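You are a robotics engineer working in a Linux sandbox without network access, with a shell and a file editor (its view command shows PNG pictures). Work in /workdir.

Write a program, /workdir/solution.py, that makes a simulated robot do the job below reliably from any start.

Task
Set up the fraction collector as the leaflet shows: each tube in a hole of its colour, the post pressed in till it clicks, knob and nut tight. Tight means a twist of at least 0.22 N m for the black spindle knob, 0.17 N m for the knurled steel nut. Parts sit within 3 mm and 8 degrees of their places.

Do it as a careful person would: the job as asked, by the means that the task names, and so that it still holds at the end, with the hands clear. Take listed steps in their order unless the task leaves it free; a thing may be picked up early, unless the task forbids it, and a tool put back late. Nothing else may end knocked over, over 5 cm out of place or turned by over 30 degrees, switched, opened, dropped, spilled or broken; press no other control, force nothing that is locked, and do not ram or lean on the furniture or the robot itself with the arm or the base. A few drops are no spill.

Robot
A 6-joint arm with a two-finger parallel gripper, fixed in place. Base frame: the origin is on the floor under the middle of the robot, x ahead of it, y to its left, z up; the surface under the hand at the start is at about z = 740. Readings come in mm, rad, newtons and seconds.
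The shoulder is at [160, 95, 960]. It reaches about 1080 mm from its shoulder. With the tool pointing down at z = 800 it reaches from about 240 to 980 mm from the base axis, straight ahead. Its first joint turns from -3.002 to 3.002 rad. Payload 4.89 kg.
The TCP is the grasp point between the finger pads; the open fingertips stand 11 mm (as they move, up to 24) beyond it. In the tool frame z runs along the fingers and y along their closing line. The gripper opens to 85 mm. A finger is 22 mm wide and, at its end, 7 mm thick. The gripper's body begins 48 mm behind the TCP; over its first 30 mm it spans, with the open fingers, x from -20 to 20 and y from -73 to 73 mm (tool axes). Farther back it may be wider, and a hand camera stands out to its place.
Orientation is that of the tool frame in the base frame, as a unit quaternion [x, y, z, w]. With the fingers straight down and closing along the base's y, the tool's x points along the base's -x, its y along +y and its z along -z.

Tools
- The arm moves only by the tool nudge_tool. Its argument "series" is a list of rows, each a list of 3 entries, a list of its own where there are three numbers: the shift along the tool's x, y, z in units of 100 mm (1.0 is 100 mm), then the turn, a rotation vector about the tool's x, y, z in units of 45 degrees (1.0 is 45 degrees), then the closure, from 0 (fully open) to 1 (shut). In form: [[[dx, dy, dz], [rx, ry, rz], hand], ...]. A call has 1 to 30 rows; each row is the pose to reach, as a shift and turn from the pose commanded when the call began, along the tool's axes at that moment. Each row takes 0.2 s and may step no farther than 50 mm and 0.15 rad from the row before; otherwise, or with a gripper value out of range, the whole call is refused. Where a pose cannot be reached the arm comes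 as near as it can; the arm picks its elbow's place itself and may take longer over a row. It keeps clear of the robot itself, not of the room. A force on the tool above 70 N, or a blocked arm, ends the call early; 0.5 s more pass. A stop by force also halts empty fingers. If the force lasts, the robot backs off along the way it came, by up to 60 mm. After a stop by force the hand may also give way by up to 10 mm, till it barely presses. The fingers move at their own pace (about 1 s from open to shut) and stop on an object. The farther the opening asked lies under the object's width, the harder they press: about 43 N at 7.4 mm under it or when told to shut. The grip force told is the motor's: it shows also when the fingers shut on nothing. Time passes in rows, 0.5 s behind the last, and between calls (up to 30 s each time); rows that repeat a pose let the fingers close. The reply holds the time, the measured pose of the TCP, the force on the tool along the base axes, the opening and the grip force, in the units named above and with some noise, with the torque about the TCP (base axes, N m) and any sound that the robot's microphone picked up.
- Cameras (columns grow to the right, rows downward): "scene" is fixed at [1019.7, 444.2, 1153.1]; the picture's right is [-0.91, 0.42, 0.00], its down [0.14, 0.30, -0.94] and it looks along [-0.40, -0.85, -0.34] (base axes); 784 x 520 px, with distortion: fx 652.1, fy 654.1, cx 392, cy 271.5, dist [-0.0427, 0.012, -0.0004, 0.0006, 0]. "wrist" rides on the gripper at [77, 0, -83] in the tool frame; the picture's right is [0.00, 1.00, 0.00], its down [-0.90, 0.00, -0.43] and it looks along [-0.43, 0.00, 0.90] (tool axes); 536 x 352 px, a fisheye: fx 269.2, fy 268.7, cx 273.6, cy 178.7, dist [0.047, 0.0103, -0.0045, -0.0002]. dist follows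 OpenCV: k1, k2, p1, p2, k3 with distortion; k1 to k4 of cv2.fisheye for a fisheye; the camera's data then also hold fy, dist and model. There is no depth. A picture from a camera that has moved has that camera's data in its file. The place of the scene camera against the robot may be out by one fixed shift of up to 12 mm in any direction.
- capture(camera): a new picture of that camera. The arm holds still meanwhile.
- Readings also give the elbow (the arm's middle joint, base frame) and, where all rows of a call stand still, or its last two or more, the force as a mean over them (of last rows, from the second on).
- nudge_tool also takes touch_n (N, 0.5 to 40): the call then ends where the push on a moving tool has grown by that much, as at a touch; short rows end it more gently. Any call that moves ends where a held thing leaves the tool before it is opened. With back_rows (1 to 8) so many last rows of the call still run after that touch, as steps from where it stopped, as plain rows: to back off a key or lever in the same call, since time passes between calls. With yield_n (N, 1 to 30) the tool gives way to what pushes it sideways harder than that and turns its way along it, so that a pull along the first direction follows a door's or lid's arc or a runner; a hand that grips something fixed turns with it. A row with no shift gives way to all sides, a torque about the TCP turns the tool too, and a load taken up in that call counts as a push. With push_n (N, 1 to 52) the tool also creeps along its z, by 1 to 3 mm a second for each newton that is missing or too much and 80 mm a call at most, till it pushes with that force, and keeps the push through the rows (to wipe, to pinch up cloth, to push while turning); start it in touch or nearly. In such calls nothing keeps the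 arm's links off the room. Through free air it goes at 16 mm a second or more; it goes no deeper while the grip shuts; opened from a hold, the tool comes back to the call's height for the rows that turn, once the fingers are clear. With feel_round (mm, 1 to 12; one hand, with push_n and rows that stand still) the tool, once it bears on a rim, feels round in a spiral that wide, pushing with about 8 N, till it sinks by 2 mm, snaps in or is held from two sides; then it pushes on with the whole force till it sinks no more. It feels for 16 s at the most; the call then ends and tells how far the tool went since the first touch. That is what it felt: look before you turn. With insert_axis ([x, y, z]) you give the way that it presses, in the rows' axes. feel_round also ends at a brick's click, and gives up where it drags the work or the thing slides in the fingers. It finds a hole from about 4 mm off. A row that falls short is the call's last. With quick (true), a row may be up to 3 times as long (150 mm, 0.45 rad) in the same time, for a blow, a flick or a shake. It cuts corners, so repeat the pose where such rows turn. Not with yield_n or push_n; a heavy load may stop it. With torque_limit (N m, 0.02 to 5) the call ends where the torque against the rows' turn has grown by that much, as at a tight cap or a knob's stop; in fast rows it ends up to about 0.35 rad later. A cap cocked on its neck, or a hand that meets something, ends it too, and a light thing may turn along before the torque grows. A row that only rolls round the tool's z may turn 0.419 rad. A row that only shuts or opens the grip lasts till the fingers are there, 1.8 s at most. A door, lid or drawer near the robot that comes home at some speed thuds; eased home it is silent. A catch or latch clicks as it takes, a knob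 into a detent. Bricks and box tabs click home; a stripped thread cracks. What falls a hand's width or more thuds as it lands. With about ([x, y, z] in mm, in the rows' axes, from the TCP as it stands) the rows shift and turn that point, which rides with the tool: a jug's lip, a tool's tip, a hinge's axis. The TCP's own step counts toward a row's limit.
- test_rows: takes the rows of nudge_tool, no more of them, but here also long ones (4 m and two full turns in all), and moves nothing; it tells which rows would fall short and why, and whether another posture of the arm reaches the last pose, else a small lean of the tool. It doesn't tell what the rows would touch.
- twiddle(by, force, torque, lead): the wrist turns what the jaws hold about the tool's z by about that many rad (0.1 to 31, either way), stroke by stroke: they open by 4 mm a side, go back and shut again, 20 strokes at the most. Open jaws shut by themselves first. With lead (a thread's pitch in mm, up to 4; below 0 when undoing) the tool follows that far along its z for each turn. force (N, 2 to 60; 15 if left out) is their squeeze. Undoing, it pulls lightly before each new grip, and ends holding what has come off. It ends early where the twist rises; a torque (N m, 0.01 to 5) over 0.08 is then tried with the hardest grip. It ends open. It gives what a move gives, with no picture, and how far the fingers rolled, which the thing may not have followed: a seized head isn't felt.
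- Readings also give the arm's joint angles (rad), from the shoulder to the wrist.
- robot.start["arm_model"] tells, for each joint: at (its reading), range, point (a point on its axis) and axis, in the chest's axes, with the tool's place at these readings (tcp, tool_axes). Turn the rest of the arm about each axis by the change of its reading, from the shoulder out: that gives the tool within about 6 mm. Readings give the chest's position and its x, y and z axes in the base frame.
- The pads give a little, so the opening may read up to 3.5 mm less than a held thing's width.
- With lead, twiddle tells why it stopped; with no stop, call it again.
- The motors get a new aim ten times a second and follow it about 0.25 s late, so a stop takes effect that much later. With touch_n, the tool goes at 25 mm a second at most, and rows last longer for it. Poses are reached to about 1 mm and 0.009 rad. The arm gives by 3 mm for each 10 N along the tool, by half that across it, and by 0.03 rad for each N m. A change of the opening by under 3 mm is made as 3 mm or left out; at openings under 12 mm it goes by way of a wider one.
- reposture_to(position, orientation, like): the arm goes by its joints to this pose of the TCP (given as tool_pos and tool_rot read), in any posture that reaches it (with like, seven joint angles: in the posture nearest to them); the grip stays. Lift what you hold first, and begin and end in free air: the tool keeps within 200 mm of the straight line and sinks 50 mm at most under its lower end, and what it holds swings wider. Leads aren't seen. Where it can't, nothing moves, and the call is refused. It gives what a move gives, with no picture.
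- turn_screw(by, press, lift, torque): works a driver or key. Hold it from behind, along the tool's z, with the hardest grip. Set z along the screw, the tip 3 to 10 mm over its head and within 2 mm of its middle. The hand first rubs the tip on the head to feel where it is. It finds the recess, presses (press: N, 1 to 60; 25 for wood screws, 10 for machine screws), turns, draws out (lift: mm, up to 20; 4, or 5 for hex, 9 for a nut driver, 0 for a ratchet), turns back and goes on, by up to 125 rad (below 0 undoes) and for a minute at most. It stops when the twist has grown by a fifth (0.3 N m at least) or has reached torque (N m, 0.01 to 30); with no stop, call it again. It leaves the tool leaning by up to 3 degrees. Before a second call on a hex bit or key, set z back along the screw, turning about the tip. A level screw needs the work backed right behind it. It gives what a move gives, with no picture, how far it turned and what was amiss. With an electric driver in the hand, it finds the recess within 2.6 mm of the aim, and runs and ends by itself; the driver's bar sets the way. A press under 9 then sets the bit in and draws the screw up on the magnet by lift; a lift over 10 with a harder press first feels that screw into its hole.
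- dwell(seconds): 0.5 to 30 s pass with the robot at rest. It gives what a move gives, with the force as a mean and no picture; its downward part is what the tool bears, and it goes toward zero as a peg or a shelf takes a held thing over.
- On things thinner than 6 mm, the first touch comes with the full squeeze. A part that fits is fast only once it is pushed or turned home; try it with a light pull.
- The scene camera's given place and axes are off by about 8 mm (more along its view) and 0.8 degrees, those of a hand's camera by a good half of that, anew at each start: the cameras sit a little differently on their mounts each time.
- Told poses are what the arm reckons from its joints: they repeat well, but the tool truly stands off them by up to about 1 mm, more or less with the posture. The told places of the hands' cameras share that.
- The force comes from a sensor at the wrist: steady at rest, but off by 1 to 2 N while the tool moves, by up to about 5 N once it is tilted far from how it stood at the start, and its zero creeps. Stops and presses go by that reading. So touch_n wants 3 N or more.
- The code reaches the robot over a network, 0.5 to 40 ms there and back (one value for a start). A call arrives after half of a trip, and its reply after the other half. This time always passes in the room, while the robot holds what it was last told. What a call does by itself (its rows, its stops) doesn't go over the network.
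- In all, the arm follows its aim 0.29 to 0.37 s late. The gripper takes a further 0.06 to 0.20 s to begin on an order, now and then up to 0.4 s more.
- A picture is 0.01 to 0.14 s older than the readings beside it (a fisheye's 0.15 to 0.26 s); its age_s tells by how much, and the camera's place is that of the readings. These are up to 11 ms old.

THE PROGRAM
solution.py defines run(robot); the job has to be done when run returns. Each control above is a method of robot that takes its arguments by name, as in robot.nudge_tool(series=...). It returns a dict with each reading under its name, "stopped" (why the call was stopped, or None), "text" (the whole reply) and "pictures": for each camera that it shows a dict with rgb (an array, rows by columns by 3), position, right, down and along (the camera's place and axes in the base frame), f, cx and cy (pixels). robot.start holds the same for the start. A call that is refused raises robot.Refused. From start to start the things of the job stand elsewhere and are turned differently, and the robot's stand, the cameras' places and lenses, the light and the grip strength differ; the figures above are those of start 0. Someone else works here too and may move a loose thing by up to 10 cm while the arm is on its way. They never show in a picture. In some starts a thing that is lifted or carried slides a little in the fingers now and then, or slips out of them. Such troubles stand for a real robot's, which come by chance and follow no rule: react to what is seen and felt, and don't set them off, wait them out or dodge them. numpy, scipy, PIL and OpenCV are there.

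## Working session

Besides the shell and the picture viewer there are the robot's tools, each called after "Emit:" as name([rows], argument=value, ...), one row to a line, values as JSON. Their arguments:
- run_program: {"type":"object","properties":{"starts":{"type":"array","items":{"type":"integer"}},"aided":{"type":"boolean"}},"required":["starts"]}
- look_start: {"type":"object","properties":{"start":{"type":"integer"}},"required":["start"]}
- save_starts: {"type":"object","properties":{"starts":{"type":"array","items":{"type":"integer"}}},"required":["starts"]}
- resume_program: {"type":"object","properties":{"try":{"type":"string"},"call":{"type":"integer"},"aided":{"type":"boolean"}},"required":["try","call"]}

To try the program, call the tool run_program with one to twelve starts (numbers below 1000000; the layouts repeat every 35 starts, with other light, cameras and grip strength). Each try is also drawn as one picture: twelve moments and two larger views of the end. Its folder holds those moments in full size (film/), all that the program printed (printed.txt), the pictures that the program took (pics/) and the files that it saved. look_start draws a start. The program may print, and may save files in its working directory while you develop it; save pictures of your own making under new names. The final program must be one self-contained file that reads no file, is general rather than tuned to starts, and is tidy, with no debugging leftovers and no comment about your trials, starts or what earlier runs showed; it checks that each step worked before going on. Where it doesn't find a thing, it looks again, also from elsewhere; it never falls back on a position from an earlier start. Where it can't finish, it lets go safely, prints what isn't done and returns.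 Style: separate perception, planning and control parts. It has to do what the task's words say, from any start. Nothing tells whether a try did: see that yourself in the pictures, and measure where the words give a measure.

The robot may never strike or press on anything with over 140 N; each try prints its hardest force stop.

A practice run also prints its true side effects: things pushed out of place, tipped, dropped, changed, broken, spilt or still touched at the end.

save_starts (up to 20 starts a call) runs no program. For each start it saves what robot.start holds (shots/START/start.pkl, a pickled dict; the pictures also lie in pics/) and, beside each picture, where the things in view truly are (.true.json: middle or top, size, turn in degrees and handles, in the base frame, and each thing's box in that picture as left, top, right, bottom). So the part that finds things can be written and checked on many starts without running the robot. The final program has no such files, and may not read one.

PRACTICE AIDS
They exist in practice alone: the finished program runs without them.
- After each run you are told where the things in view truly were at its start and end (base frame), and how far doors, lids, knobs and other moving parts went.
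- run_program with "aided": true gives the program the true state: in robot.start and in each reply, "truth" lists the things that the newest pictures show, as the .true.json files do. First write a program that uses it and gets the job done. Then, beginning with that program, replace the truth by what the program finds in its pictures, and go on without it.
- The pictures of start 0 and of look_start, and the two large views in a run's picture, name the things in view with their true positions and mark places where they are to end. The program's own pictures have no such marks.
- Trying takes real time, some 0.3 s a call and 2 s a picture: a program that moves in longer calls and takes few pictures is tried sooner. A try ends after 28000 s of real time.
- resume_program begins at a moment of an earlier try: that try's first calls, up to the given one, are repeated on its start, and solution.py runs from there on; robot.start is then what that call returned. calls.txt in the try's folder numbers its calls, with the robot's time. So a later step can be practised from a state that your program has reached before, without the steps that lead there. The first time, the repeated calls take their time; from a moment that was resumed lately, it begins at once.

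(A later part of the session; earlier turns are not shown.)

```bash
cd /workdir && cat src/4_scene.py
```

```text
# ======================================================================================
# Perception: the scene
# ======================================================================================

class Grid:
    """Square cells on the table round a centre."""

    def __init__(self, centre, span, step):
        self.span, self.step = step * round(span / step), step
        ticks = np.arange(-self.span, self.span + step / 2, step)
        self.cells = np.stack(np.meshgrid(centre[0] + ticks, centre[1] + ticks, [0.0]), -1)[:, :, 0]

    def share(self, views, colours, z):
        """For each cell the share of the views that see one of the colours there, at this
        height, and the number of views that see it at all."""
        votes, seen = 0, 0
        for view in views:
            found = view.colours_at(self.cells + z * UP)
            votes, seen = votes + np.isin(found, colours), seen + (found != UNSEEN)
        return (votes / np.maximum(seen, 1)).astype(np.float32), seen

    def detail(self, views, z):
        """For each cell how much detail all the views that see it have there, at this height."""
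        total, seen = 0, 0
        for view in views:
            shown = view.colours_at(self.cells + z * UP) != UNSEEN
            total += shown * np.log(view.sample(view.detail, view.project(self.cells + z * UP)) + 0.05)
            seen += shown
        return np.exp(total / np.maximum(seen, 1)).astype(np.float32) * (seen > 0)

    def disc(self, radius):
        size = 2 * int(radius / self.step + 0.5) + 1
        return cv2.getStructuringElement(cv2.MORPH_ELLIPSE, (size, size))

    def total(self, field, radius):
        return cv2.filter2D(field, -1, self.disc(radius).astype(np.float32))

    def patches(self, field, radius):
        """How much more of the field lies within the radius of each cell than round it."""
        outer = radius * 1.3 + 14
        inside, around = self.total(field, radius), self.total(field, outer)
        area = self.disc(radius).sum()
        return inside / area - 0.7 * (around - inside) / (self.disc(outer).sum() - area)

    def peaks(self, field, apart, least):
        """The cells where the field has a peak, the highest first."""
        peaks = (field == cv2.dilate(field, self.disc(apart))) & (field > least)
        return self.cells[peaks][np.argsort(-field[peaks])]

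    def lookup(self, field, points):
        indices = np.round((points - self.cells[0, 0]) / self.step).astype(int).clip(0, len(field) - 1)
        return field[indices[..., 1], indices[..., 0]]

    def covered(self, bodies, z, margin):
        cells = self.cells + z * UP
        covered = np.zeros(cells.shape[:2], bool)
        for body in bodies:
            near = np.linalg.norm(cells - body.middle, axis=2) < body.radius + margin
            if near.any():
                covered[near] |= body.distance(cells[near]) < margin
        return covered


def resting(part, lean, table):
    """The part's pose when it rests on the table at this lean, with its spot over the origin."""
    pose = frame(turn=(0, lean, 0))
    x, y, _ = carry(pose, part.spot)
    return shifted(pose, (-x, -y, table - carry(pose, part.shape.skin)[:, 2].min()))


class TableMap:
    """Where the table is bare, and what stands on it besides the known bodies."""

    CLUTTER, FURNITURE, WALL = 28.0, 270.0, 700.0

    def __init__(self, centre, views, table):
        self.grid, self.table = Grid(centre, 760, 4), table
        share, seen = self.grid.share(views, [BARE], table)
        self.seen, self.bare = seen > 0, (share > 0.3) | (share * seen > 1.5)
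        self.explained = np.zeros_like(self.bare)
        self.detail = self.grid.detail(views, table + 10)
        slate = self.grid.share(views, [SLATE], table + RACK)[0] > 0.5
        self.racks = ndimage.binary_opening(ndimage.binary_closing(slate, self.grid.disc(14)), self.grid.disc(14))
        labels, _ = ndimage.label(ndimage.binary_opening(self.bare, iterations=3))
        top = labels == np.bincount(labels[labels > 0]).argmax()
        self.top = self.grid.cells[top]
        self.border = ConvexHull(self.top[:, :2]).equations

    def holds(self, points, margin=0.0):
        return np.all(points[..., :2] @ self.border[:, :2].T + self.border[:, 2] < -margin, axis=-1)

    def rack_at(self, points):
        return self.grid.lookup(self.racks, points)

    def novelties(self, views, bodies):
        """Places where the views show a small thing that was not there before, the plainest first."""
        grid, z = self.grid, self.table + 10
        before = np.maximum(grid.patches(self.detail * ~self.explained, 10), 0)
        news = grid.patches(grid.detail(views, z), 10) - cv2.dilate(before, grid.disc(12))
        news *= self.seen & self.holds(grid.cells, 10) & ~self.racks & ~grid.covered(bodies, z, 8)
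        return grid.peaks(news * (grid.share(views, [BARE], z)[1] > 1), 30, 0.17)

    def explain(self, body):
        self.explained |= self.grid.covered([body], self.table + 10, 7)

    def obstacles(self, leaflet):
        """Points on the racks and other low clutter, on big things, and on the wall at the
        table's right end."""
        cells = self.grid.cells
        unknown = ndimage.binary_opening(self.seen & ~self.bare & ~self.explained)
        points = [cells[unknown & self.holds(cells)] + (self.table + z) * UP for z in (10, self.CLUTTER)]
        yaw = rad(cv2.minAreaRect(self.top[:, :2].astype(np.float32))[2])
        square_on = standing(0, 0, self.table, yaw_of(leaflet.pose) + wrap(4 * (yaw - yaw_of(leaflet.pose))) / 4)
        top = carry(inverse(square_on), self.top)
        big = cv2.morphologyEx(unknown.astype(np.uint8), cv2.MORPH_OPEN, self.grid.disc(55)) > 0
        big &= carry(inverse(square_on), cells)[..., 1] > top[:, 1].min() + 60
        big &= ~ndimage.binary_erosion(big)
        points += [cells[big][::3] + (self.table + z) * UP for z in np.arange(60, self.FURNITURE + 1, 30)]
        y, z = np.meshgrid(np.arange(-300, top[:, 1].max(), 25), np.arange(0, self.WALL, 25))
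        wall = np.c_[np.full(y.size, top[:, 0].max()), y.ravel(), z.ravel()]
        return np.vstack(points + [carry(square_on, wall)])

    def free_places(self, bodies, room):
        """Places on the table with so much room round them."""
        free = self.bare & self.holds(self.grid.cells)
        for z in (10, 60):
            free &= ~self.grid.covered(bodies, self.table + z, 2)
        return self.grid.cells[ndimage.distance_transform_edt(free) * self.grid.step > room]


class Scene:
    """What stands where. A body is replaced whenever it is seen anew."""

    SOME, FAIR, GOOD = 0.25, 0.33, 0.45

    def __init__(self):
        self.camera = Camera()
        self.table = NOMINAL_TABLE
        self.map = None
        self.bodies = []
        self.mounted = []
        self.refuted = []

    def the(self, part):
        return next((body for body in self.bodies if body.part is part), None)

    def replace(self, old, new):
        """Exchanges one body for another. Either may be None."""
        self.bodies = [body for body in self.bodies if body is not old] + ([new] if new else [])
        if old in self.mounted:
            self.mounted = [body for body in self.mounted if body is not old] + ([new] if new else [])
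        if new and self.map:
            self.map.explain(new)
        return new

    def move_drive(self, drive):
        """Puts the drive at a new place, with all that is mounted on it."""
        move = drive.pose @ inverse(self.the(DRIVE).pose)
        for body in list(self.mounted):
            self.replace(body, body.at(move @ body.pose))
        self.replace(self.the(DRIVE), drive)

    def around(self, body, former=None):
        """The other bodies near one. The spindle and the socket are not hidden by their drive."""
        whole = self.the(DRIVE) if body.part in (SPINDLE, POST_SOCKET) else former
        return [other for other in nearby(body, self.bodies) if other is not whole]

    def loose(self):
        return [body for body in self.bodies if body.part.grip and body not in self.mounted]

    def settle(self, body, views, others, sag=2.0, turn=0.15):
        """Fits a body that rests on something, and may sink and turn by about so much.
        Only the colours tell the disc's holes apart."""
        if body.is_level:
            fit = refine(body.levelled(), views, others, (6, 6, sag, 1e-4, 1e-4, turn if body.part.period else 1e-4))
        elif body.part in PLATES:
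            fit = refine(body, views, others, (8, 8, 8, 0.15, 0.15, 0.15), reaches=(6, 5, 4, 3, 2, 1.5, 1.5))
        else:
            fit = refine(body, views, others, (6, 6, sag, 0.15, 0.15, turn))
        if body.part is DISC:
            spun = [fit.at(fit.pose @ frame(turn=spin * UP)) for spin in rad(np.arange(0, 360, 45))]
            return max(spun, key=lambda disc: agreement(disc, views, others)[1][0])
        return fit

    def seeds(self, part, views, grid, z, others, count=8):
        """Places where patches of the part's colours are seen at this height. The post mirrors
        the table, and is sought by the detail of its top, above all over a rack."""
        share, seen = grid.share(views, part.colours, z)
        share[grid.covered(others, z, 4) | (seen == 0)] = 0
        if part is POST:
            rack = grid.total(grid.share(views, [SLATE], self.table + RACK)[0], 18) / grid.disc(18).sum()
            strength = grid.detail(views, z) * (0.4 + np.minimum(2 * rack, 1))
        else:
            strength = grid.patches(share, part.patch)
        strength *= np.minimum(seen / min(3, len(views)), 1)
        strength[~grid.disc(grid.span).astype(bool)] = 0
        if part not in PLATES or z < self.table + 10:
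            strength[grid.covered(others, z, 5)] = 0
        if self.map:
            strength[~self.map.holds(grid.cells, 15)] = 0
            strength[self.map.rack_at(grid.cells) & (part not in RACKED) & (z < self.table + RACK)] = 0
        return grid.peaks(strength, min(part.patch, 40) + 6, max(0.03, 0.25 * strength.max()))[:count]

    def match(self, part, rest, place, views, others):
        """The best fit, with its merit, of the part in this rest near a place."""
        body = Body(part.shape, shifted(rest, place * (1, 1, 0)), part)
        others = nearby(body, others)
        enough, views = min(3, len(views)), showing(body, views, others)[:6]
        if not views:
            return 0.0, None
        if part in PLATES and not body.is_level:
            fits = self.propped_fits(body, views, others)
        else:
            yaws = rad(np.arange(0, max(part.period, 1) if body.is_level else 360, 10 if part is DRIVE else 15))
            span, step = (48, 4) if part is DRIVE else (28, 4) if part in PLATES else (10, 2)
            poses = scan(body, [turned(body.pose, yaw * UP, body.spot) for yaw in yaws], views[:4], others, span, step)
            fits = [self.settle(body.at(pose), views, others) for pose in poses[:3]]
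            fits = [fit for fit in fits if abs(fit.spot[2] - body.spot[2]) < (6 if self.map else 12)]
        witness = np.sqrt(min(1, len(views) / enough))
        return best_of((merit(fit, views, others)[0] * witness * self.trust(fit, views, others), fit) for fit in fits)

    def propped_fits(self, body, views, others):
        """Fits of a plate that leans on something: by its outline, and the disc then by its holes."""
        plate = Body(BLANK_DISC.shape, body.pose, BLANK_DISC) if body.part is DISC else body
        poses = [turned(body.pose, yaw * UP, body.spot) for yaw in rad(np.arange(0, 360, 15))]
        fits = [self.settle(plate.at(pose), views, others)
                for pose in scan(plate, poses, views[:4], others, 28, 4, np.eye(3))[:3]]
        if body.part is not DISC:
            return fits
        plate = max(fits, key=lambda fit: merit(fit, views, others)[0])
        poses = [plate.pose @ frame(turn=spin * UP) for spin in rad(np.arange(0, 45, 3))]
        return [self.settle(body.at(scan(body, poses, views[:4], others, 3, 3)[0]), views, others)]

    def trust(self, body, views, others):
        """Less than 1 for a fit that lies in another body or a rack, is mostly hidden, has no bare
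        table round it, or is where a close look has not shown this part."""
        if any(other.distance([body.spot])[0] < 0 or other.part.grip and body.distance(other.skin).min() < -6
               and body.part is not DISC for other in others):
            return 0.0
        trust = min(1, max(view.share_shown(body, others) for view in views) / 0.5)
        if body.part.patch < 60 and body.skin[:, 2].min() < self.table + RACK / 2:
            if self.map.rack_at(body.middle) and body.middle[2] < self.table + RACK:
                return 0.0
            trust *= min(1, self.footing(body, views, others) / (0.4 if body.is_level else 0.8)) ** 2
        return trust * 0.7 ** self.refutals(body)

    def refutals(self, body):
        return sum(other.part is body.part and np.linalg.norm(other.middle - body.middle) < 25 for other in self.refuted)

    def footing(self, body, views, others):
        """The share of the ground round a body that is seen to be table or rack."""
        grid, z = Grid(body.middle, body.radius + 20, 5), body.middle[2]
        ring = grid.cells[grid.covered([body], z, 20) & ~grid.covered([body], z, 8)] + self.table * UP
        colours = np.concatenate([view.colours_at(ring[view.visible(body, ring, others)]) for view in views])
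        return (np.isin(colours, (BARE, SLATE)).sum() + 1) / ((colours != UNSEEN).sum() + 1)

    def search(self, part, views, centre, span, former=None, least=FAIR, floor=0.0):
        """The part as it is found within a span of the centre, on a floor so high over the table,
        or None; with its merit."""
        others = [body for body in self.bodies if body is not former and not (part is DRIVE and body in self.mounted)]
        grid = Grid(centre, span, 4 if part.patch < 60 else 8)
        found = []
        for rests, weight in [(part.rests, 1.0)] + [([rest], 0.75) for rest in part.rare_rests if self.map]:
            for rest in (resting(part, rad(lean), self.table + floor + height) for lean, height in rests):
                count = 2 if part in PLATES and weight < 1 else 8
                for seed in self.seeds(part, views, grid, carry(rest, part.spot)[2], others, count):
                    fit, body = self.match(part, rest, seed, views, others)
                    found.append((fit * weight, body))
            if best_of(found)[0] > self.GOOD * weight:
                break
        return best_of(item for item in found if item[0] > least)

    def search_on_drive(self, part, views, centre, span):
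        """The part as it is found on the drive's deck, the turntable or the disc, or None; with its merit."""
        floors = [DECK] + [body.origin[2] + 5 - self.table for body in self.mounted if body.part in PLATES]
        fits = (self.search(part, views, centre, span, floor=floor) for floor in floors[:1 if part in PLATES else 3])
        return best_of(fit for fit in fits if fit[1] and self.over_drive(fit[1], fit[1].part.patch))

    def over_drive(self, body, margin):
        return self.the(DRIVE).distance([np.r_[body.middle[:2], self.table + DECK / 2]])[0] < margin

    def guesses(self, part, views, former, centre, span):
        """Where the part may be: near its former place, where something new lies, on the drive,
        or anywhere within a span of the centre."""
        if former:
            yield self.search(part, views, former.middle, 170)[1]
            if part not in PLATES:
                for place in self.map.novelties(views, self.bodies)[:3]:
                    yield Body(part.shape, shifted(resting(part, 0, self.table), place), part)
            if self.over_drive(former, 120):
                yield self.search_on_drive(part, views, self.the(DRIVE).middle, 130)[1]
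        yield self.search(part, views, centre, span, least=self.SOME)[1]

    def identify(self, guess, views):
        """The part as close views show it near a guess, in any rest; or None."""
        part, span = guess.part, 25 + guess.radius
        fits = [self.search(part, views, guess.middle, span, least=self.SOME)]
        if self.over_drive(guess, part.patch):
            fits.append(self.search_on_drive(part, views, guess.middle, span))
        return best_of(fits)[1]

    def confirm(self, body, views, former=None, span=6, sag=2.0):
        """The body fitted near its place in close views, and its merit in the last of them."""
        others, poses = self.around(body, former), [body.pose]
        keyed = body.part is POST and body in self.mounted
        if (body.part.period or not body.is_level) and not keyed:
            turn = min(rad(7), 2.5 / body.radius)
            poses += [turned(body.pose, way * turn * UP, body.spot) for way in (-1, 1, -2, 2, -3, 3)
                      if abs(way * turn) < rad(8)]
        start = body.at(scan(body, poses, views, others, span, 1.2)[0])
        fit = self.settle(start, views, others, sag, 0.01 if keyed else 0.15)
        return min(merit(fit, shown, others)[0] for shown in (views, views[-1:])), fit

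    def held(self, load, view):
        """The load fitted between the fingers, and its merit. A slide along the line of sight
        hardly shows, so it takes more to believe in one."""
        axes, grip = view.tool[:3, :3], carry(load.pose, load.part.grip)
        rolls, play = (rad((0, -4, 4, -8, 8)), 0.03) if load.part in (DISC, ARM) else ([0], 0.002)
        rolled = [turned(load.pose, roll * load.pose[:3, 2], grip) for roll in rolls]
        fits = []
        for pose in rolled:
            fit = refine(load.at(pose), [view], [], (1.5, 1.5, 0.15, 0.002, 0.003, play), axes,
                         (4, 3, 2, 1.5, 1.5), grip)
            fits.append((merit(fit, [view], [])[0] - 0.2 * angle_between(fit.pose, load.pose), fit))
        sight = unit(grip - view.eye)
        sideways = np.array([np.cross(axes[:, 1], sight), 0.15 * axes[:, 1]])
        for pitch in rad((0, -6, 6, -13, 13, -20, 20)):
            poses = [shifted(turned(pose, pitch * axes[:, 1], grip), depth * sight)
                     for pose in rolled[:3] for depth in (-5, 0, 5)]
            spread = (1, 0.5, 1, 0.002, 0.03 if pitch else 0.005, play)
            for pose in scan(load, poses, [view], [], 10, 1.0, sideways)[:1 if pitch else 2]:
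                fit = refine(load.at(pose), [view], [], spread, axes, about=grip)
                depth = abs((carry(fit.pose, load.part.grip) - grip) @ sight)
                doubt = 0.07 + 0.012 * depth + 0.2 * angle_between(fit.pose, load.pose)
                fits.append((merit(fit, [view], [])[0] - doubt, fit))
        return best_of(fits)

    def first_sight(self, views, centre):
        """Learns the camera's mount roughly from the disc or the drive. Tells whether one was seen."""
        for part in (DISC, DRIVE):
            options = []
            for forward in (0, -10, 10):
                self.camera.mount = np.array([0, 0, forward, 0, 0, 0], float)
                best, body = self.search(part, views, centre, 600)
                options.append((best, (body, self.camera.mount)))
                if best > self.GOOD:
                    break
            body, self.camera.mount = best_of(options)[1]
            if body:
                calibrate(self.camera, body, self.table, showing(body, views, []), [], (5, 4, 3, 2, 1.5))
                return True
        return False

    def find_leaflet(self, views, bearing):
        """The leaflet stands somewhere beyond the drive and faces the robot's side."""
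        drive = self.the(DRIVE)
        guesses = [standing(*(drive.middle + 170 * level(yaw))[:2], self.table, yaw - np.pi / 2)
                   for yaw in bearing + rad(np.arange(-48, 49, 6))]
        body = Body(LEAFLET.shape, guesses[0], LEAFLET)
        fits = [refine(body.at(pose), views, [drive], (20, 20, 1e-2, 1e-4, 1e-4, 0.1), reaches=(8, 6, 4, 3, 2))
                for pose in scan(body, guesses, views, [drive], 130, 8)[:4]]
        return best_of((merit(fit, views, [drive])[0], fit) for fit in fits)
```

```bash
cd /workdir && cat src/5_planning.py
```

```text
# ======================================================================================
# Planning
# ======================================================================================

class Kinematics:
    """The arm's joints for a pose of the tool, with the elbow up."""

    UPPER_ARM, FOREARM, OFFSET, WRIST, TOOL = 425.0, 392.0, 134.0, 100.0, 242.0
    # The robot's body limits how far the upper arm may lean back: turns of the first joint, least lifts.
    BODY = (0.4, 0.6, 0.8, 1.2, 2.05, 2.15), (-0.6, -0.34, -0.26, -0.25, 0.05, 2.0)

    def __init__(self, start):
        model = start["arm_model"]
        self.shoulder = np.array(start["chest position"]) + model["point"][0]
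        self.limits = np.delete(np.array(model["range"], float), 2, axis=0)

    def polar(self, point):
        x, y = point[:2] - self.shoulder[:2]
        return np.hypot(x, y), np.arctan2(y, x)

    def point(self, reach, bearing, z):
        return (self.shoulder + reach * level(bearing)) * (1, 1, 0) + z * UP

    def solve(self, tool, margin=0.12):
        """Joint angles and points along the arm's links, or None if out of reach."""
        along = tool[:3, 2]
        wrist = tool[:3, 3] - self.TOOL * along
        reach, bearing = self.polar(wrist)
        if reach < 2 * self.OFFSET:
            return None
        pan = bearing - np.arcsin(self.OFFSET / reach)
        out, side = level(pan), level(pan + np.pi / 2)
        link = unit(np.cross(along, side))
        corner = wrist - self.WRIST * link
        end = corner - self.OFFSET * side
        x, z = (end - self.shoulder) @ out, end[2] - self.shoulder[2]
        a, b = self.UPPER_ARM, self.FOREARM
        cosine = (x * x + z * z - a * a - b * b) / (2 * a * b)
        if abs(cosine) > np.cos(0.3):
            return None
        bend = np.arccos(cosine)
        lift = np.arctan2(x, z) - np.arctan2(b * np.sin(bend), a + b * np.cos(bend))
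        pitch = lift + bend + np.arctan2(link[2], link @ out)
        roll = np.arctan2(np.cross(link, -tool[:3, 0]) @ along, link @ -tool[:3, 0])
        joints = np.array([pan, lift, bend, pitch, np.arccos(along @ side), roll])
        if np.any(joints < self.limits[:, 0] + margin) or np.any(joints > self.limits[:, 1] - margin):
            return None
        if lift < np.interp(pan, *self.BODY) + margin / 2:
            return None
        elbow = self.shoulder + a * (np.sin(lift) * out + np.cos(lift) * UP)
        links = np.vstack([np.linspace(wrist, corner, 3), np.linspace(corner, end, 4)[1:],
                           np.linspace(end, elbow, 8)[1:]])
        return joints, links

    def coordinates(self, tool):
        """Reach, bearing, height, heading and tilt. The heading follows the last joint."""
        solution = self.solve(tool, margin=-0.1)
        reach, bearing = self.polar(tool[:3, 3])
        guess = solution[0][0] - solution[0][5] if solution else bearing
        return np.array([reach, bearing, tool[2, 3], guess + wrap(heading_of(tool) - guess), tilt_of(tool)])

    def within_reach(self, reach, bearing, z, heading, tilt):
        """The pose with these coordinates, moved in or out as far as the arm needs."""
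        for change in sorted(range(-296, 297, 8), key=abs):
            tool = tool_pose(self.point(reach + change, bearing, z), heading, tilt)
            if self.solve(tool, margin=0.0):
                return tool
        return tool_pose(self.point(reach, bearing, z), heading, tilt)


class Obstacles:
    """The table, the drive, and points on all that the arm must keep off."""

    AMPLE = 40.0

    def __init__(self, points, table, drive, kinematics):
        self.tree, self.table, self.drive, self.kinematics = cKDTree(points), table, drive, kinematics

    def gap(self, body):
        near, skin = self.tree.data[self.tree.query_ball_point(body.middle, body.radius + 20)], body.skin
        gap = body.distance(near).min() if len(near) else self.AMPLE
        low = skin[skin[:, 2] < self.table + DECK + 10]
        if self.drive and len(low):
            gap = min(gap, self.drive.distance(low).min())
        return min(gap, self.AMPLE, skin[:, 2].min() - self.table + 2.5)

    def slack(self, tool, opening, load=None):
        """The room that the hand, the arm and the load have at this pose."""
        solution = self.kinematics.solve(tool)
        if solution is None:
            return -np.inf
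        fingers, housing = hand_bodies(tool, opening)
        slack = min(self.gap(fingers), self.gap(housing) - 8, self.tree.query(solution[1])[0].min() - 70)
        return min(slack, self.gap(load)) if load else slack


# A goal is a pose for a part, and how far above that pose the part may first touch something.
Goal = namedtuple("Goal", "pose entry")
# A grasp ends either at the goal or, with a lean, at rest on the table.
Grasp = namedtuple("Grasp", "tool width opening lean slack")


def by_its_ends(hold):
    return abs(hold[1, 2]) > 0.7


def upright_tilt(hold):
    """The hand's tilt at which a part that is held like this stands upright."""
    return np.arctan2(-hold[0, 2], -hold[2, 2])


def posed_over(goal, hold, heading, tilt):
    """The hand's pose at which the held part's origin is at the goal's."""
    tool = tool_pose((0, 0, 0), heading, tilt)
    return shifted(tool, goal[:3, 3] - (tool @ hold)[:3, 3])


class Planner:
    TILTS = rad((0, 12, -12, 20, 28, -24, 36, -34, 43, -48, -55))
    LEAST_TILT, MOST_TILT = rad(-56), rad(44)
    TRANSIT = 150.0
    ENOUGH = 4.0

    def __init__(self, kinematics, scene):
        self.kinematics, self.scene = kinematics, scene
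        self.fixtures = np.array([[1e4, 0, 0]])
        self.blocked = []

    def obstacles(self, without=None):
        points = [body.skin for body in self.scene.bodies if body is not without]
        return Obstacles(np.vstack(points + [self.fixtures]), self.scene.table, self.scene.the(DRIVE), self.kinematics)

    def headings(self, point, step=15):
        """Headings all round, beginning with those that point away from the robot."""
        turns = sorted(np.arange(-180 + step, 181, step), key=abs)
        return self.kinematics.polar(point)[1] + rad(turns)

    def route(self, start, goal, opening, hold=None, load=None):
        """Poses that lead up, across and down to the goal, as low as is safe."""
        kinematics, obstacles = self.kinematics, self.obstacles()
        first, last = kinematics.coordinates(start), kinematics.coordinates(goal)
        lowest = max(first[2], last[2])
        if np.linalg.norm(start[:2, 3] - goal[:2, 3]) > 90:
            hanging = start[2, 3] - load.skin[:, 2].min() if load else 0
            lowest = max(lowest, self.scene.table + self.TRANSIT + max(hanging, 30))
        routes = []
        for height in lowest + np.array([0, 30, 60, 100, 150, 200]):
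            corners = [first, np.r_[first[:2], height, first[3:]], np.r_[last[:2], height, last[3:]], last]
            poses = []
            for a, b in zip(corners, corners[1:]):
                count = int(np.max(np.abs(b - a) * (1, max(a[0], b[0]), 1, 300, 300)) / 36 + 0.98)
                poses += [kinematics.within_reach(*c) for c in np.linspace(a, b, count + 1)[1:]]
            worst = np.inf
            for pose in poses[:-1]:
                aside = min(np.linalg.norm(pose[:2, 3] - end[:2, 3])
                            + 100 * abs(wrap(heading_of(pose) - heading_of(end))) for end in (start, goal))
                if aside > 3:
                    room = obstacles.slack(pose, opening, load and load.at(pose @ hold))
                    worst = min(worst, room - min(20, aside / 3))
            routes.append((worst, poses[:-1] + [goal]))
            if worst >= 0:
                break
        return best_of(routes)[1]

    def viewpoint(self, body, view, near, opening, earlier=(), hold=None, load=None, distance=185):
        """A pose close to another that shows the body from a side that the earlier eyes lack."""
        obstacles, others = self.obstacles(), self.scene.around(body)
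        camera = carry(inverse(view.tool), view.eye)
        sides = [unit(body.spot - eye) for eye in earlier]
        aims = [unit(np.array(aim)) for aim in ((-0.42, 0, 1), (-0.2, 0, 1), (0.05, 0, 1), (-0.1, 0.8, 1), (-0.1, -0.8, 1))]
        options = []
        for heading in self.headings(body.spot, 20):
            for tilt in rad((0, 18, 34, -16)):
                axes = tool_pose((0, 0, 0), heading, tilt)
                for rank, aim in enumerate(aims):
                    ray = carry(axes, aim)
                    apart = min([np.arccos(np.clip(ray @ side, -1, 1)) for side in sides] + [rad(42)])
                    slant = abs(np.arccos(-ray[2]) - rad(33))
                    for farther in (0, 45, 110):
                        tool = shifted(axes, body.spot - (distance + farther) * ray - carry(axes, camera))
                        cost = (0.35 * abs(wrap(heading - heading_of(near))) + 0.5 * abs(tilt - tilt_of(near))
                                + 0.06 * rank + farther / 150 - 3 * apart + 0.8 * slant)
                        options.append((cost, tool))
        clear = []
        for _, tool in sorted(options, key=lambda item: item[0]):
            if self.kinematics.solve(tool, margin=0.25) is None:
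                continue
            carried = load and load.at(tool @ hold)
            share = view.imagined_from(tool, opening, carried).share_shown(body, others)
            if share > 0.25 and obstacles.slack(tool, opening, carried) > 18:
                clear.append((share, tool))
                if share > 0.75 or len(clear) > 25:
                    break
        return best_of(clear)[1]

    def placing(self, part, hold, goal, obstacles, opening):
        """The hand's pose that brings the held part to its goal, and the slack there."""
        tilt = upright_tilt(hold)
        if part.period:
            first = yaw_of(goal.pose) - yaw_of(tool_pose((0, 0, 0), 0, tilt) @ hold)
            headings = first + rad(np.arange(0, 360, part.period))
        else:
            headings = self.headings(goal.pose[:3, 3])
        options = []
        for heading in headings:
            tool = posed_over(goal.pose, hold, heading, tilt)
            slack = min(obstacles.slack(shifted(tool, z * UP), opening) for z in (0, goal.entry + 35))
            away = abs(wrap(heading - self.kinematics.polar(tool[:3, 3])[1]))
            options.append((min(slack, 7) - 0.4 * away, tool, slack))
        return max(options, key=lambda item: item[0])[1:]

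    def handles(self, body):
        """Where a body can be held: a cost, a point, the width there, depths and headings.
        One that lies on its side can also be held lower down, or by its ends."""
        part, grip = body.part, carry(body.pose, body.part.grip)
        both_ways = np.arctan2(body.pose[1, 2], body.pose[0, 2]) + np.array([0, np.pi])
        if part is ARM or part is POST and body.is_level:
            yield 0, grip, part.width, part.depths, yaw_of(body.pose) + rad(np.arange(0, 360, min(part.period, 180)))
        else:
            yield 0, grip, part.width, part.depths, self.headings(grip) if body.is_level else both_ways
        if abs(body.pose[2, 2]) < 0.4 and part is not ARM:
            length = 2 * body.centre[2]
            for share in (0.5, 0.2) if part in RACKED else ():
                yield 6, carry(body.pose, share * length * UP), part.width, part.depths, both_ways
            for aside in (0, -5, 5) if length < 75 else ():
                yield 10, body.middle + aside * level(both_ways[0] + np.pi / 2), length, (4, 0), both_ways + np.pi / 2

    def grips(self, body):
        """Ways to put the hand round a body: a cost, the hand's pose and the width between the fingers.
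        Slanting fingers whose corner would touch the table are moved up along their tips' edge."""
        for cost, point, width, depths, headings in self.handles(body):
            bearing = self.kinematics.polar(point)[1]
            for tilt, heading, (rank, depth) in product(self.TILTS, headings, enumerate(depths)):
                axes = tool_pose((0, 0, 0), heading, tilt)
                edge, along = axes[:3, 0] * np.sign(axes[2, 0]), axes[:3, 2]
                corner = point + depth * along - 11 * edge
                aside = np.clip((self.scene.table + 2 - corner[2]) / edge[2], 0, 6) if tilt else 0
                tool = shifted(axes, point + (depth - fingertip(width)) * along + aside * edge)
                blocked = sum(np.abs(tool - other)[:3, 3].max() < 10 and angle_between(tool, other) < rad(10)
                              for other in self.blocked)
                yield cost + 4 * abs(tilt) + 0.4 * abs(wrap(heading - bearing)) + 0.8 * rank + 15 * blocked, tool, width

    def endings(self, part, hold, far):
        """What a grasp can end in: None for the goal, or a lean at rest on the table; with a cost."""
        if by_its_ends(hold):
            yield 22, np.pi / 2
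            return
        tilt = upright_tilt(hold)
        if abs(tilt) < (rad(1.5) if part in (KNOB, NUT) else rad(46)):
            yield 4 * abs(tilt), None
        if self.LEAST_TILT <= tilt <= self.MOST_TILT and (far or abs(tilt) > rad(5)):
            yield 8 + 3 * abs(tilt - rad(12)), 0.0
        for lean in rad([lean for lean, _ in part.rare_rests if 60 < lean < 100][:1]):
            resting_tilt = wrap(tilt - np.sign(tilt) * lean)
            if abs(tilt) > rad(56) and self.LEAST_TILT <= resting_tilt <= self.MOST_TILT:
                yield 22 + 3 * abs(resting_tilt - rad(12)), np.sign(tilt) * lean

    def grasp(self, body, goal, hand):
        """The best way to take the body on its way to the goal, staying with the hand's turn if that will do."""
        part, obstacles, own = body.part, self.obstacles(without=body), body.skin
        far = self.kinematics.polar(body.origin)[0] > 780
        there = np.linalg.norm((hand[:3, 3] - body.spot)[:2]) < 60
        options = [(cost + extra - 1.5 * (there and angle_between(tool, hand) < rad(6)), tool, width, lean)
                   for cost, tool, width in self.grips(body)
                   if all(self.kinematics.solve(shifted(tool, z * UP)) for z in (0, 55))
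                   for extra, lean in self.endings(part, inverse(tool) @ body.pose, far)]
        at_goal, rated = {}, []
        for cost, tool, width, lean in sorted(options, key=lambda item: item[0]):
            if rated and best_of(rated)[0] > -cost:
                break
            hold = inverse(tool) @ body.pose
            for extra, opening in ((0, width + 13), (1, width + 8)):
                slack = min(obstacles.slack(shifted(tool, z * UP), opening) for z in (0, 25, 55))
                slack = min(slack, 3 * hand_bodies(tool, opening)[0].distance(own).min() + 1)
                if lean is None and slack > -5:
                    key = tuple(np.round(10 * hold[:3] if part.period else 10 * hold[:3, 2:]).ravel())
                    if key not in at_goal:
                        at_goal[key] = self.placing(part, hold, goal, obstacles, width + 7)[1]
                    slack = min(slack, at_goal[key] + 2)
                lack = max(0, 8 - slack) * 0.4 + max(0, self.ENOUGH - slack) * 4
                rated.append((-cost - extra - lack, Grasp(tool, width, opening, lean, slack)))
        grasp = best_of(rated)[1]
        if grasp is None or grasp.slack < -4:
            raise Trouble(f"there is no room to take the {part.name}")
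        return grasp

    def resting_places(self, load, hold, tilt, opening, obstacles):
        """Poses of the hand at this tilt that rest the load on a free part of the table, the best first."""
        for room in (75, 55, 40):
            places = self.scene.map.free_places(self.scene.bodies, room + max(0, load.radius - 40))
            reach = np.linalg.norm(places[:, :2] - self.kinematics.shoulder[:2], axis=1)
            cost = np.linalg.norm(places - load.middle, axis=1) + 5 * np.maximum(np.abs(reach - 580) - 130, 0)
            for place in places[np.argsort(cost)][:1500:40]:
                for heading in self.headings(place, 30):
                    axes = tool_pose((0, 0, 0), heading, tilt)
                    body = load.at(axes @ hold)
                    foot = np.r_[body.middle[:2], body.skin[:, 2].min()]
                    tool = shifted(axes, place + self.scene.table * UP - foot)
                    if min(obstacles.slack(shifted(tool, z * UP), opening) for z in (0, 60)) > 3:
                        yield tool

    def can_stand_up(self, body, obstacles):
        """Whether there is room for a grip with which the body can be stood upright."""
        holds = ((inverse(tool) @ body.pose, tool, width) for _, tool, width in self.grips(body))
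        return any(not by_its_ends(hold) and self.LEAST_TILT <= upright_tilt(hold) <= self.MOST_TILT
                   and obstacles.slack(tool, width + 13) > 3 for hold, tool, width in holds)

    def setting_down(self, load, hold, lean, opening):
        """The hand's pose that rests the load at this lean, if possible where it is easy to take again."""
        obstacles, tools = self.obstacles(), []
        tilt = 0.0 if by_its_ends(hold) else wrap(upright_tilt(hold) - lean)
        for tool in islice(self.resting_places(load, hold, tilt, opening, obstacles), 60):
            if self.can_stand_up(load.at(tool @ hold), obstacles):
                return tool
            tools.append(tool)
        if not tools:
            raise Trouble(f"there is no room to set the {load.part.name} down")
        return tools[0]
```

```bash
cd /workdir && cat src/6_control.py; cat src/dev_hook.py
```

```text
# ======================================================================================
# Control
# ======================================================================================

class Arm:
    """Moves the hand, and knows what it holds."""

    STEP, TURN, WIDEST = 45.0, 0.14, 85.0
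    GIVE = np.array([0.14, 0.14, 0.3])

    def __init__(self, robot):
        self.robot, self.reading = robot, robot.start
        self.opening = self.WIDEST
        self.part, self.width, self.hold, self.first_hold = None, None, None, None
        self.free_force, self.free_torque = np.zeros(3), 0.0

    @property
    def tool(self):
        return frame(self.reading["tool_pos"], Rotation.from_quat(self.reading["tool_rot"]).as_rotvec())

    @property
    def load(self):
        return self.part and Body(self.part.shape, self.tool @ self.hold, self.part)

    @property
    def force(self):
        return np.array(self.reading.get("mean force", self.reading["ft_force"]), float)

    @property
    def push(self):
        """The force on the hand, beyond that when it last hung free."""
        return self.force - self.free_force

    @property
    def slide(self):
        """How far the load has slid along the pads since it was taken."""
        return np.linalg.norm((self.hold - self.first_hold)[[0, 2], 3])

    def send(self, moves, **options):
        """Runs one call. Each move is a pose relative to the hand's present one."""
        closure = float(np.clip(1 - self.opening / self.WIDEST, 0, 1))
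        rows = [[(move[:3, 3] / 100).tolist(),
                 (Rotation.from_matrix(move[:3, :3]).as_rotvec() / rad(45)).tolist(), closure] for move in moves]
        self.reading = self.robot.nudge_tool(series=rows, **options)
        return not self.reading["stopped"]

    def nudge(self, shift):
        """A short step along the base's axes, and a rest in which the force is read."""
        self.send([frame(shift @ self.tool[:3, :3])] * 3)

    def follow(self, poses, step=STEP, **options):
        """Goes through the poses. Tells whether it got to the end without a stop."""
        while poses:
            path, last = [], self.tool
            for pose in poses:
                move = inverse(last) @ pose
                shift, turn = move[:3, 3], Rotation.from_matrix(move[:3, :3]).as_rotvec()
                count = int(max(np.linalg.norm(shift) / step, np.linalg.norm(turn) / self.TURN) + 0.999) or 1
                path += [last @ frame(shift * k / count, turn * k / count) for k in range(1, count + 1)]
                last = pose
            moves, poses = [inverse(self.tool) @ pose for pose in path[:28]], path[28:]
            if not self.send(moves + moves[-1:] * 2, **options):
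                return False
        return True

    def line_up(self, pose):
        """Goes to a pose nearby as exactly as it can, and notes the force in free air there."""
        for _ in range(2):
            self.follow([pose], step=15)
            if np.linalg.norm((self.tool - pose)[:2, 3]) < 0.7 and angle_between(self.tool, pose) < 0.01:
                break
        self.free_force = self.force

    def rise(self, height, **options):
        return self.follow([shifted(self.tool, height * UP)], step=15, **options)

    def lift(self, height):
        """Rises with a load. If the load is held back, goes down again and tells so."""
        start = self.tool
        if self.rise(height, touch_n=14) or not self.holds():
            return True
        self.follow([start], step=4)
        return False

    def touch_down(self, z, force, step=4):
        """Goes down to this height or until something pushes back. Tells whether something did."""
        return not self.follow([shifted(self.tool, (z - self.tool[2, 3]) * UP)], step, touch_n=force)

    def ease(self):
        """Gives way until nothing pushes on the hand."""
        if self.reading["stopped"]:
            self.nudge(0 * UP)
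        for _ in range(4):
            if np.linalg.norm(self.push) > 3:
                self.nudge(np.clip(self.push * self.GIVE, -8, 8))

    def set_opening(self, opening):
        self.opening = float(np.clip(opening, 0, self.WIDEST))
        self.nudge(0 * UP)

    def holds(self):
        return self.width - 4.5 < self.reading["grip_width"] < self.width + 3 and self.reading["grip_force"] > 4

    def grip(self, body, width):
        """Closes the fingers on a body, which they draw to their middle. Tells whether they hold it."""
        self.width = width
        self.set_opening(width - body.part.squeeze)
        if self.holds():
            hold = inverse(self.tool) @ body.pose
            middle = carry(hold, body.centre if by_its_ends(hold) else body.part.grip)
            self.part = body.part
            self.hold = self.first_hold = shifted(hold, (0, -middle[1], 0))
        return self.holds()

    def release(self, margin=7):
        self.part = None
        self.set_opening(self.width + margin)

    def press(self, force):
        """Presses down step by step, giving way sideways, up to a force. Tells whether it clicked."""
        for _ in range(25):
            self.nudge(np.clip(self.push * self.GIVE, -1, 1) * (1, 1, 0) - 2 * UP)
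            if "snap" in self.reading["text"] or "click" in self.reading["text"]:
                return True
            if self.push[2] > force:
                break
        return False

    def feel_in(self, force=9, radius=3):
        """Feels for the opening that the load rests on the rim of."""
        self.send([np.eye(4)] * 5, push_n=force, feel_round=radius, insert_axis=(-self.tool[2, :3]).tolist())

    def straighten(self, pose):
        """Turns the hand as in the pose, about the load's foot, as far as the load goes along."""
        self.ease()
        self.follow([shifted(pose, self.load.origin - (pose @ self.hold)[:3, 3])], torque_limit=0.15)

    def screw(self, lead, torque, lowest):
        """Turns what is between the jaws until the twist rises, going down with it."""
        z = self.tool[2, 3]
        for _ in range(5):
            self.reading = self.robot.twiddle(by=25, force=25, torque=torque, lead=lead)
            self.opening = self.reading["grip_width"]
            if self.reading["stopped"] or "stopped:" in self.reading["text"]:
                break
            z = max(z - lead * self.reading["fingers rolled"] / (2 * np.pi), lowest)
            self.rise(z - self.tool[2, 3])

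    def zero_torque(self):
        """Notes the torque about the vertical while the hand is free."""
        torques = []
        for _ in range(4):
            self.nudge(0 * UP)
            torques.append(self.reading["wrist_torque"][2])
        self.free_torque = np.mean(torques)

    def twist(self, torque):
        """Twists what the jaws hold until it bears a torque. Returns the most that it bore."""
        most = 0.0
        for turn in [0.008] * 5 + [0.018] * 20:
            self.send([frame(turn=(0, 0, turn))] * 3)
            most = max(most, self.reading["wrist_torque"][2] - self.free_torque)
            if most > torque:
                break
        return most




# ---- development only
import time, pickle, traceback
_log=open('log.txt','w');_n=[0]
np.set_printoptions(precision=1,suppress=True,linewidth=220)
def L(*a): print(*a,file=_log,flush=True)
def _ps(P): return '%.1f,%.1f,%.1f'%(P[0,3],P[1,3],P[2,3]-740)
def _tl(T): return _ps(T)+' h%.0f t%.1f'%(np.degrees(heading_of(T)),np.degrees(tilt_of(T)))
def _b(b): return 'None' if b is None else '%s(%s y%.1f%s)'%(b.part.name,_ps(b.pose),np.degrees(yaw_of(b.pose)),'' if lean_of(b.pose)<.02 else ' l%.0f'%np.degrees(lean_of(b.pose)))
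_STD=('mean force','t','tool_pos','tool_rot','ft_force','wrist_torque','grip_width','grip_force','joint angles','elbow',"joints allow a turn about the tool's z of",'chest position','chest axes')
def _extra(r): return [x for x in r['text'].split('\n') if x.split(':')[0] not in _STD and x.strip()]
_PARTS={p.name:p for p in [DRIVE,SPINDLE,POST_SOCKET,LEAFLET,DISC,*LOOSE_PARTS]}
def _wrap(cls,name,after=None,before=None):
    f=getattr(cls,name)
    def g(self,*a,**k):
        if before: before(self,*a,**k)
        t=time.process_time();r=f(self,*a,**k)
        if after: after(self,r,time.process_time()-t,*a,**k)
        return r
    setattr(cls,name,g)
_armed=[False];_rng=[None];_want=[False];DROP={}
class _Rob:
    def __init__(s,r): s.r=r;s.start=r.start;s.Refused=r.Refused;s.n=0
    def __getattr__(s,name):
        def f(**k):
            s.n+=1;cut=name=='nudge_tool' and _armed[0] and len(k)==1 and len(k['series'])>9
            if cut:
                n=_rng[0].integers(3,len(k['series'])-4);k['series']=[[a,b,c if i<n else max(0,c-0.3)] for i,(a,b,c) in enumerate(k['series'][:n+2])];_armed[0]=False;L('!! TESTDROP')
            r=getattr(s.r,name)(**k)
            if cut: r=dict(r,stopped='test drop')
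            if name!='capture':
                T=frame(r['tool_pos'],Rotation.from_quat(r['tool_rot']).as_rotvec());o={a:b for a,b in k.items() if a not in('series','insert_axis')}
                L('  .%d t%.0f %s n%d %s F%s Tz%.2f w%.1f/%.0f'%(s.n,r['t'],o or '',len(k.get('series',[])),_tl(T),np.array(r.get('mean force',r['ft_force'])),r['wrist_torque'][2],r['grip_width'],r['grip_force']),*_extra(r))
            return r
        return f
def _look(self,v,dt,*a,**k):
    _n[0]+=1;v.n=_n[0];p=dict(v.picture);ok,j=cv2.imencode('.png',p['rgb']);p['rgb']=j
    pickle.dump(dict(picture=p,tool=v.tool,w=self.arm.reading['grip_width'],mount=self.scene.camera.mount,cast=self.scene.camera.cast,table=self.scene.table,
        bodies=[(b.part.name,b.pose,b in self.scene.mounted) for b in self.scene.bodies],part=self.arm.part and self.arm.part.name,hold=self.arm.hold,hold0=_h[0]),open('v%03d.pkl'%_n[0],'wb'))
    L(' view',_n[0],_tl(v.tool))
_h=[None]
_wrap(Job,'look',_look,before=lambda s,*a,**k:_h.__setitem__(0,s.arm.first_hold))
_wrap(Job,'carry_out',before=lambda s,st:L('== STEP',st.part.name,'call',s.robot.n))
_wrap(Job,'survey',lambda s,r,dt:L('survey %.0fs table %.1f mount'%(dt,s.scene.table),s.scene.camera.mount*[1,1,1,1e3,1e3,1e3],*map(_b,s.scene.bodies)))
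_wrap(Scene,'search',lambda s,r,dt,p,v,*a,**k:L(' search',p.name,_b(r[1]),'%.2f'%r[0] if r[1] else '','%.0fs'%dt))
_wrap(Scene,'confirm',lambda s,r,dt,b,v,*a,**k:L(' confirm',[getattr(x,'n',0) for x in v],'%.2f'%r[0],_b(r[1]),'d',r[1].origin-b.origin))
_wrap(Scene,'held',lambda s,r,dt,b,v:L(' held %.2f'%r[0],'d',(r[1].origin-b.origin)@v.tool[:3,:3],'a%.1f'%np.degrees(angle_between(r[1].pose,b.pose))))
_wrap(Planner,'grasp',lambda s,r,dt,b,g,h:L(' grasp',_b(b),_tl(r.tool),'o%.0f'%r.opening,r.lean,'slack %.1f %.1fs'%(r.slack,dt)))
_wrap(Job,'insert',lambda s,r,dt,st,g,seat:L(' inserted',r,'err',s.arm.load.middle-s.arm.load.at(g.pose).middle,'aside %.1f'%s.view.aside(s.arm.load.middle,s.arm.load.middle-s.arm.load.at(g.pose).middle)),before=lambda s,st,g,seat:L(' insert seat',_tl(seat)))
_wrap(Scene,'first_sight',lambda s,r,dt,*a:L(' first_sight',r,s.camera.mount*[1,1,1,1e3,1e3,1e3]))
_wrap(Arm,'twist',lambda s,r,dt,t:L(' borne %.2f'%r))
_wrap(Job,'inspect',lambda s,r,dt,g:L(' inspected',_b(g),'->',_b(r or None)))
_wrap(Job,'set_down',before=lambda s,l:L(' set_down',l))
def _step(s,st):
    if _rng[0] is None: _rng[0]=np.random.default_rng(int(s.robot.start['pictures']['wrist']['rgb'].sum()))
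    _want[0]=_rng[0].random()<DROP.get(st.part.name,DROP.get('*',0))
def _took(s,r,dt,*a): _armed[0],_want[0]=_want[0],False
_wrap(Job,'carry_out',before=_step);_wrap(Job,'take',_took)
_co=Job.carry_out
def _carry(s,st):
    try: _co(s,st)
    except Trouble:
        if not DROP or st.part in (TURNTABLE,DISC,POST,ARM,COUNTER): raise
        print('SKIPPED',st.part.name);s.attempt(s.let_go)
Job.carry_out=_carry
_init=Trouble.__init__
def _tr(self,*a): L('!! TROUBLE',*a);_init(self,*a)
Trouble.__init__=_tr
def _attempt(self,action,*a):
    try: action(*a)
    except Exception as e:
        print(f"Trouble: {e}.")
        if not isinstance(e,Trouble): L('!! CRASH',traceback.format_exc())
        return False
    return True
Job.attempt=_attempt
def run(robot):
    try: Job(_Rob(robot)).run()
    except Exception: L(traceback.format_exc());print('CRASH',traceback.format_exc()[-100:])
```

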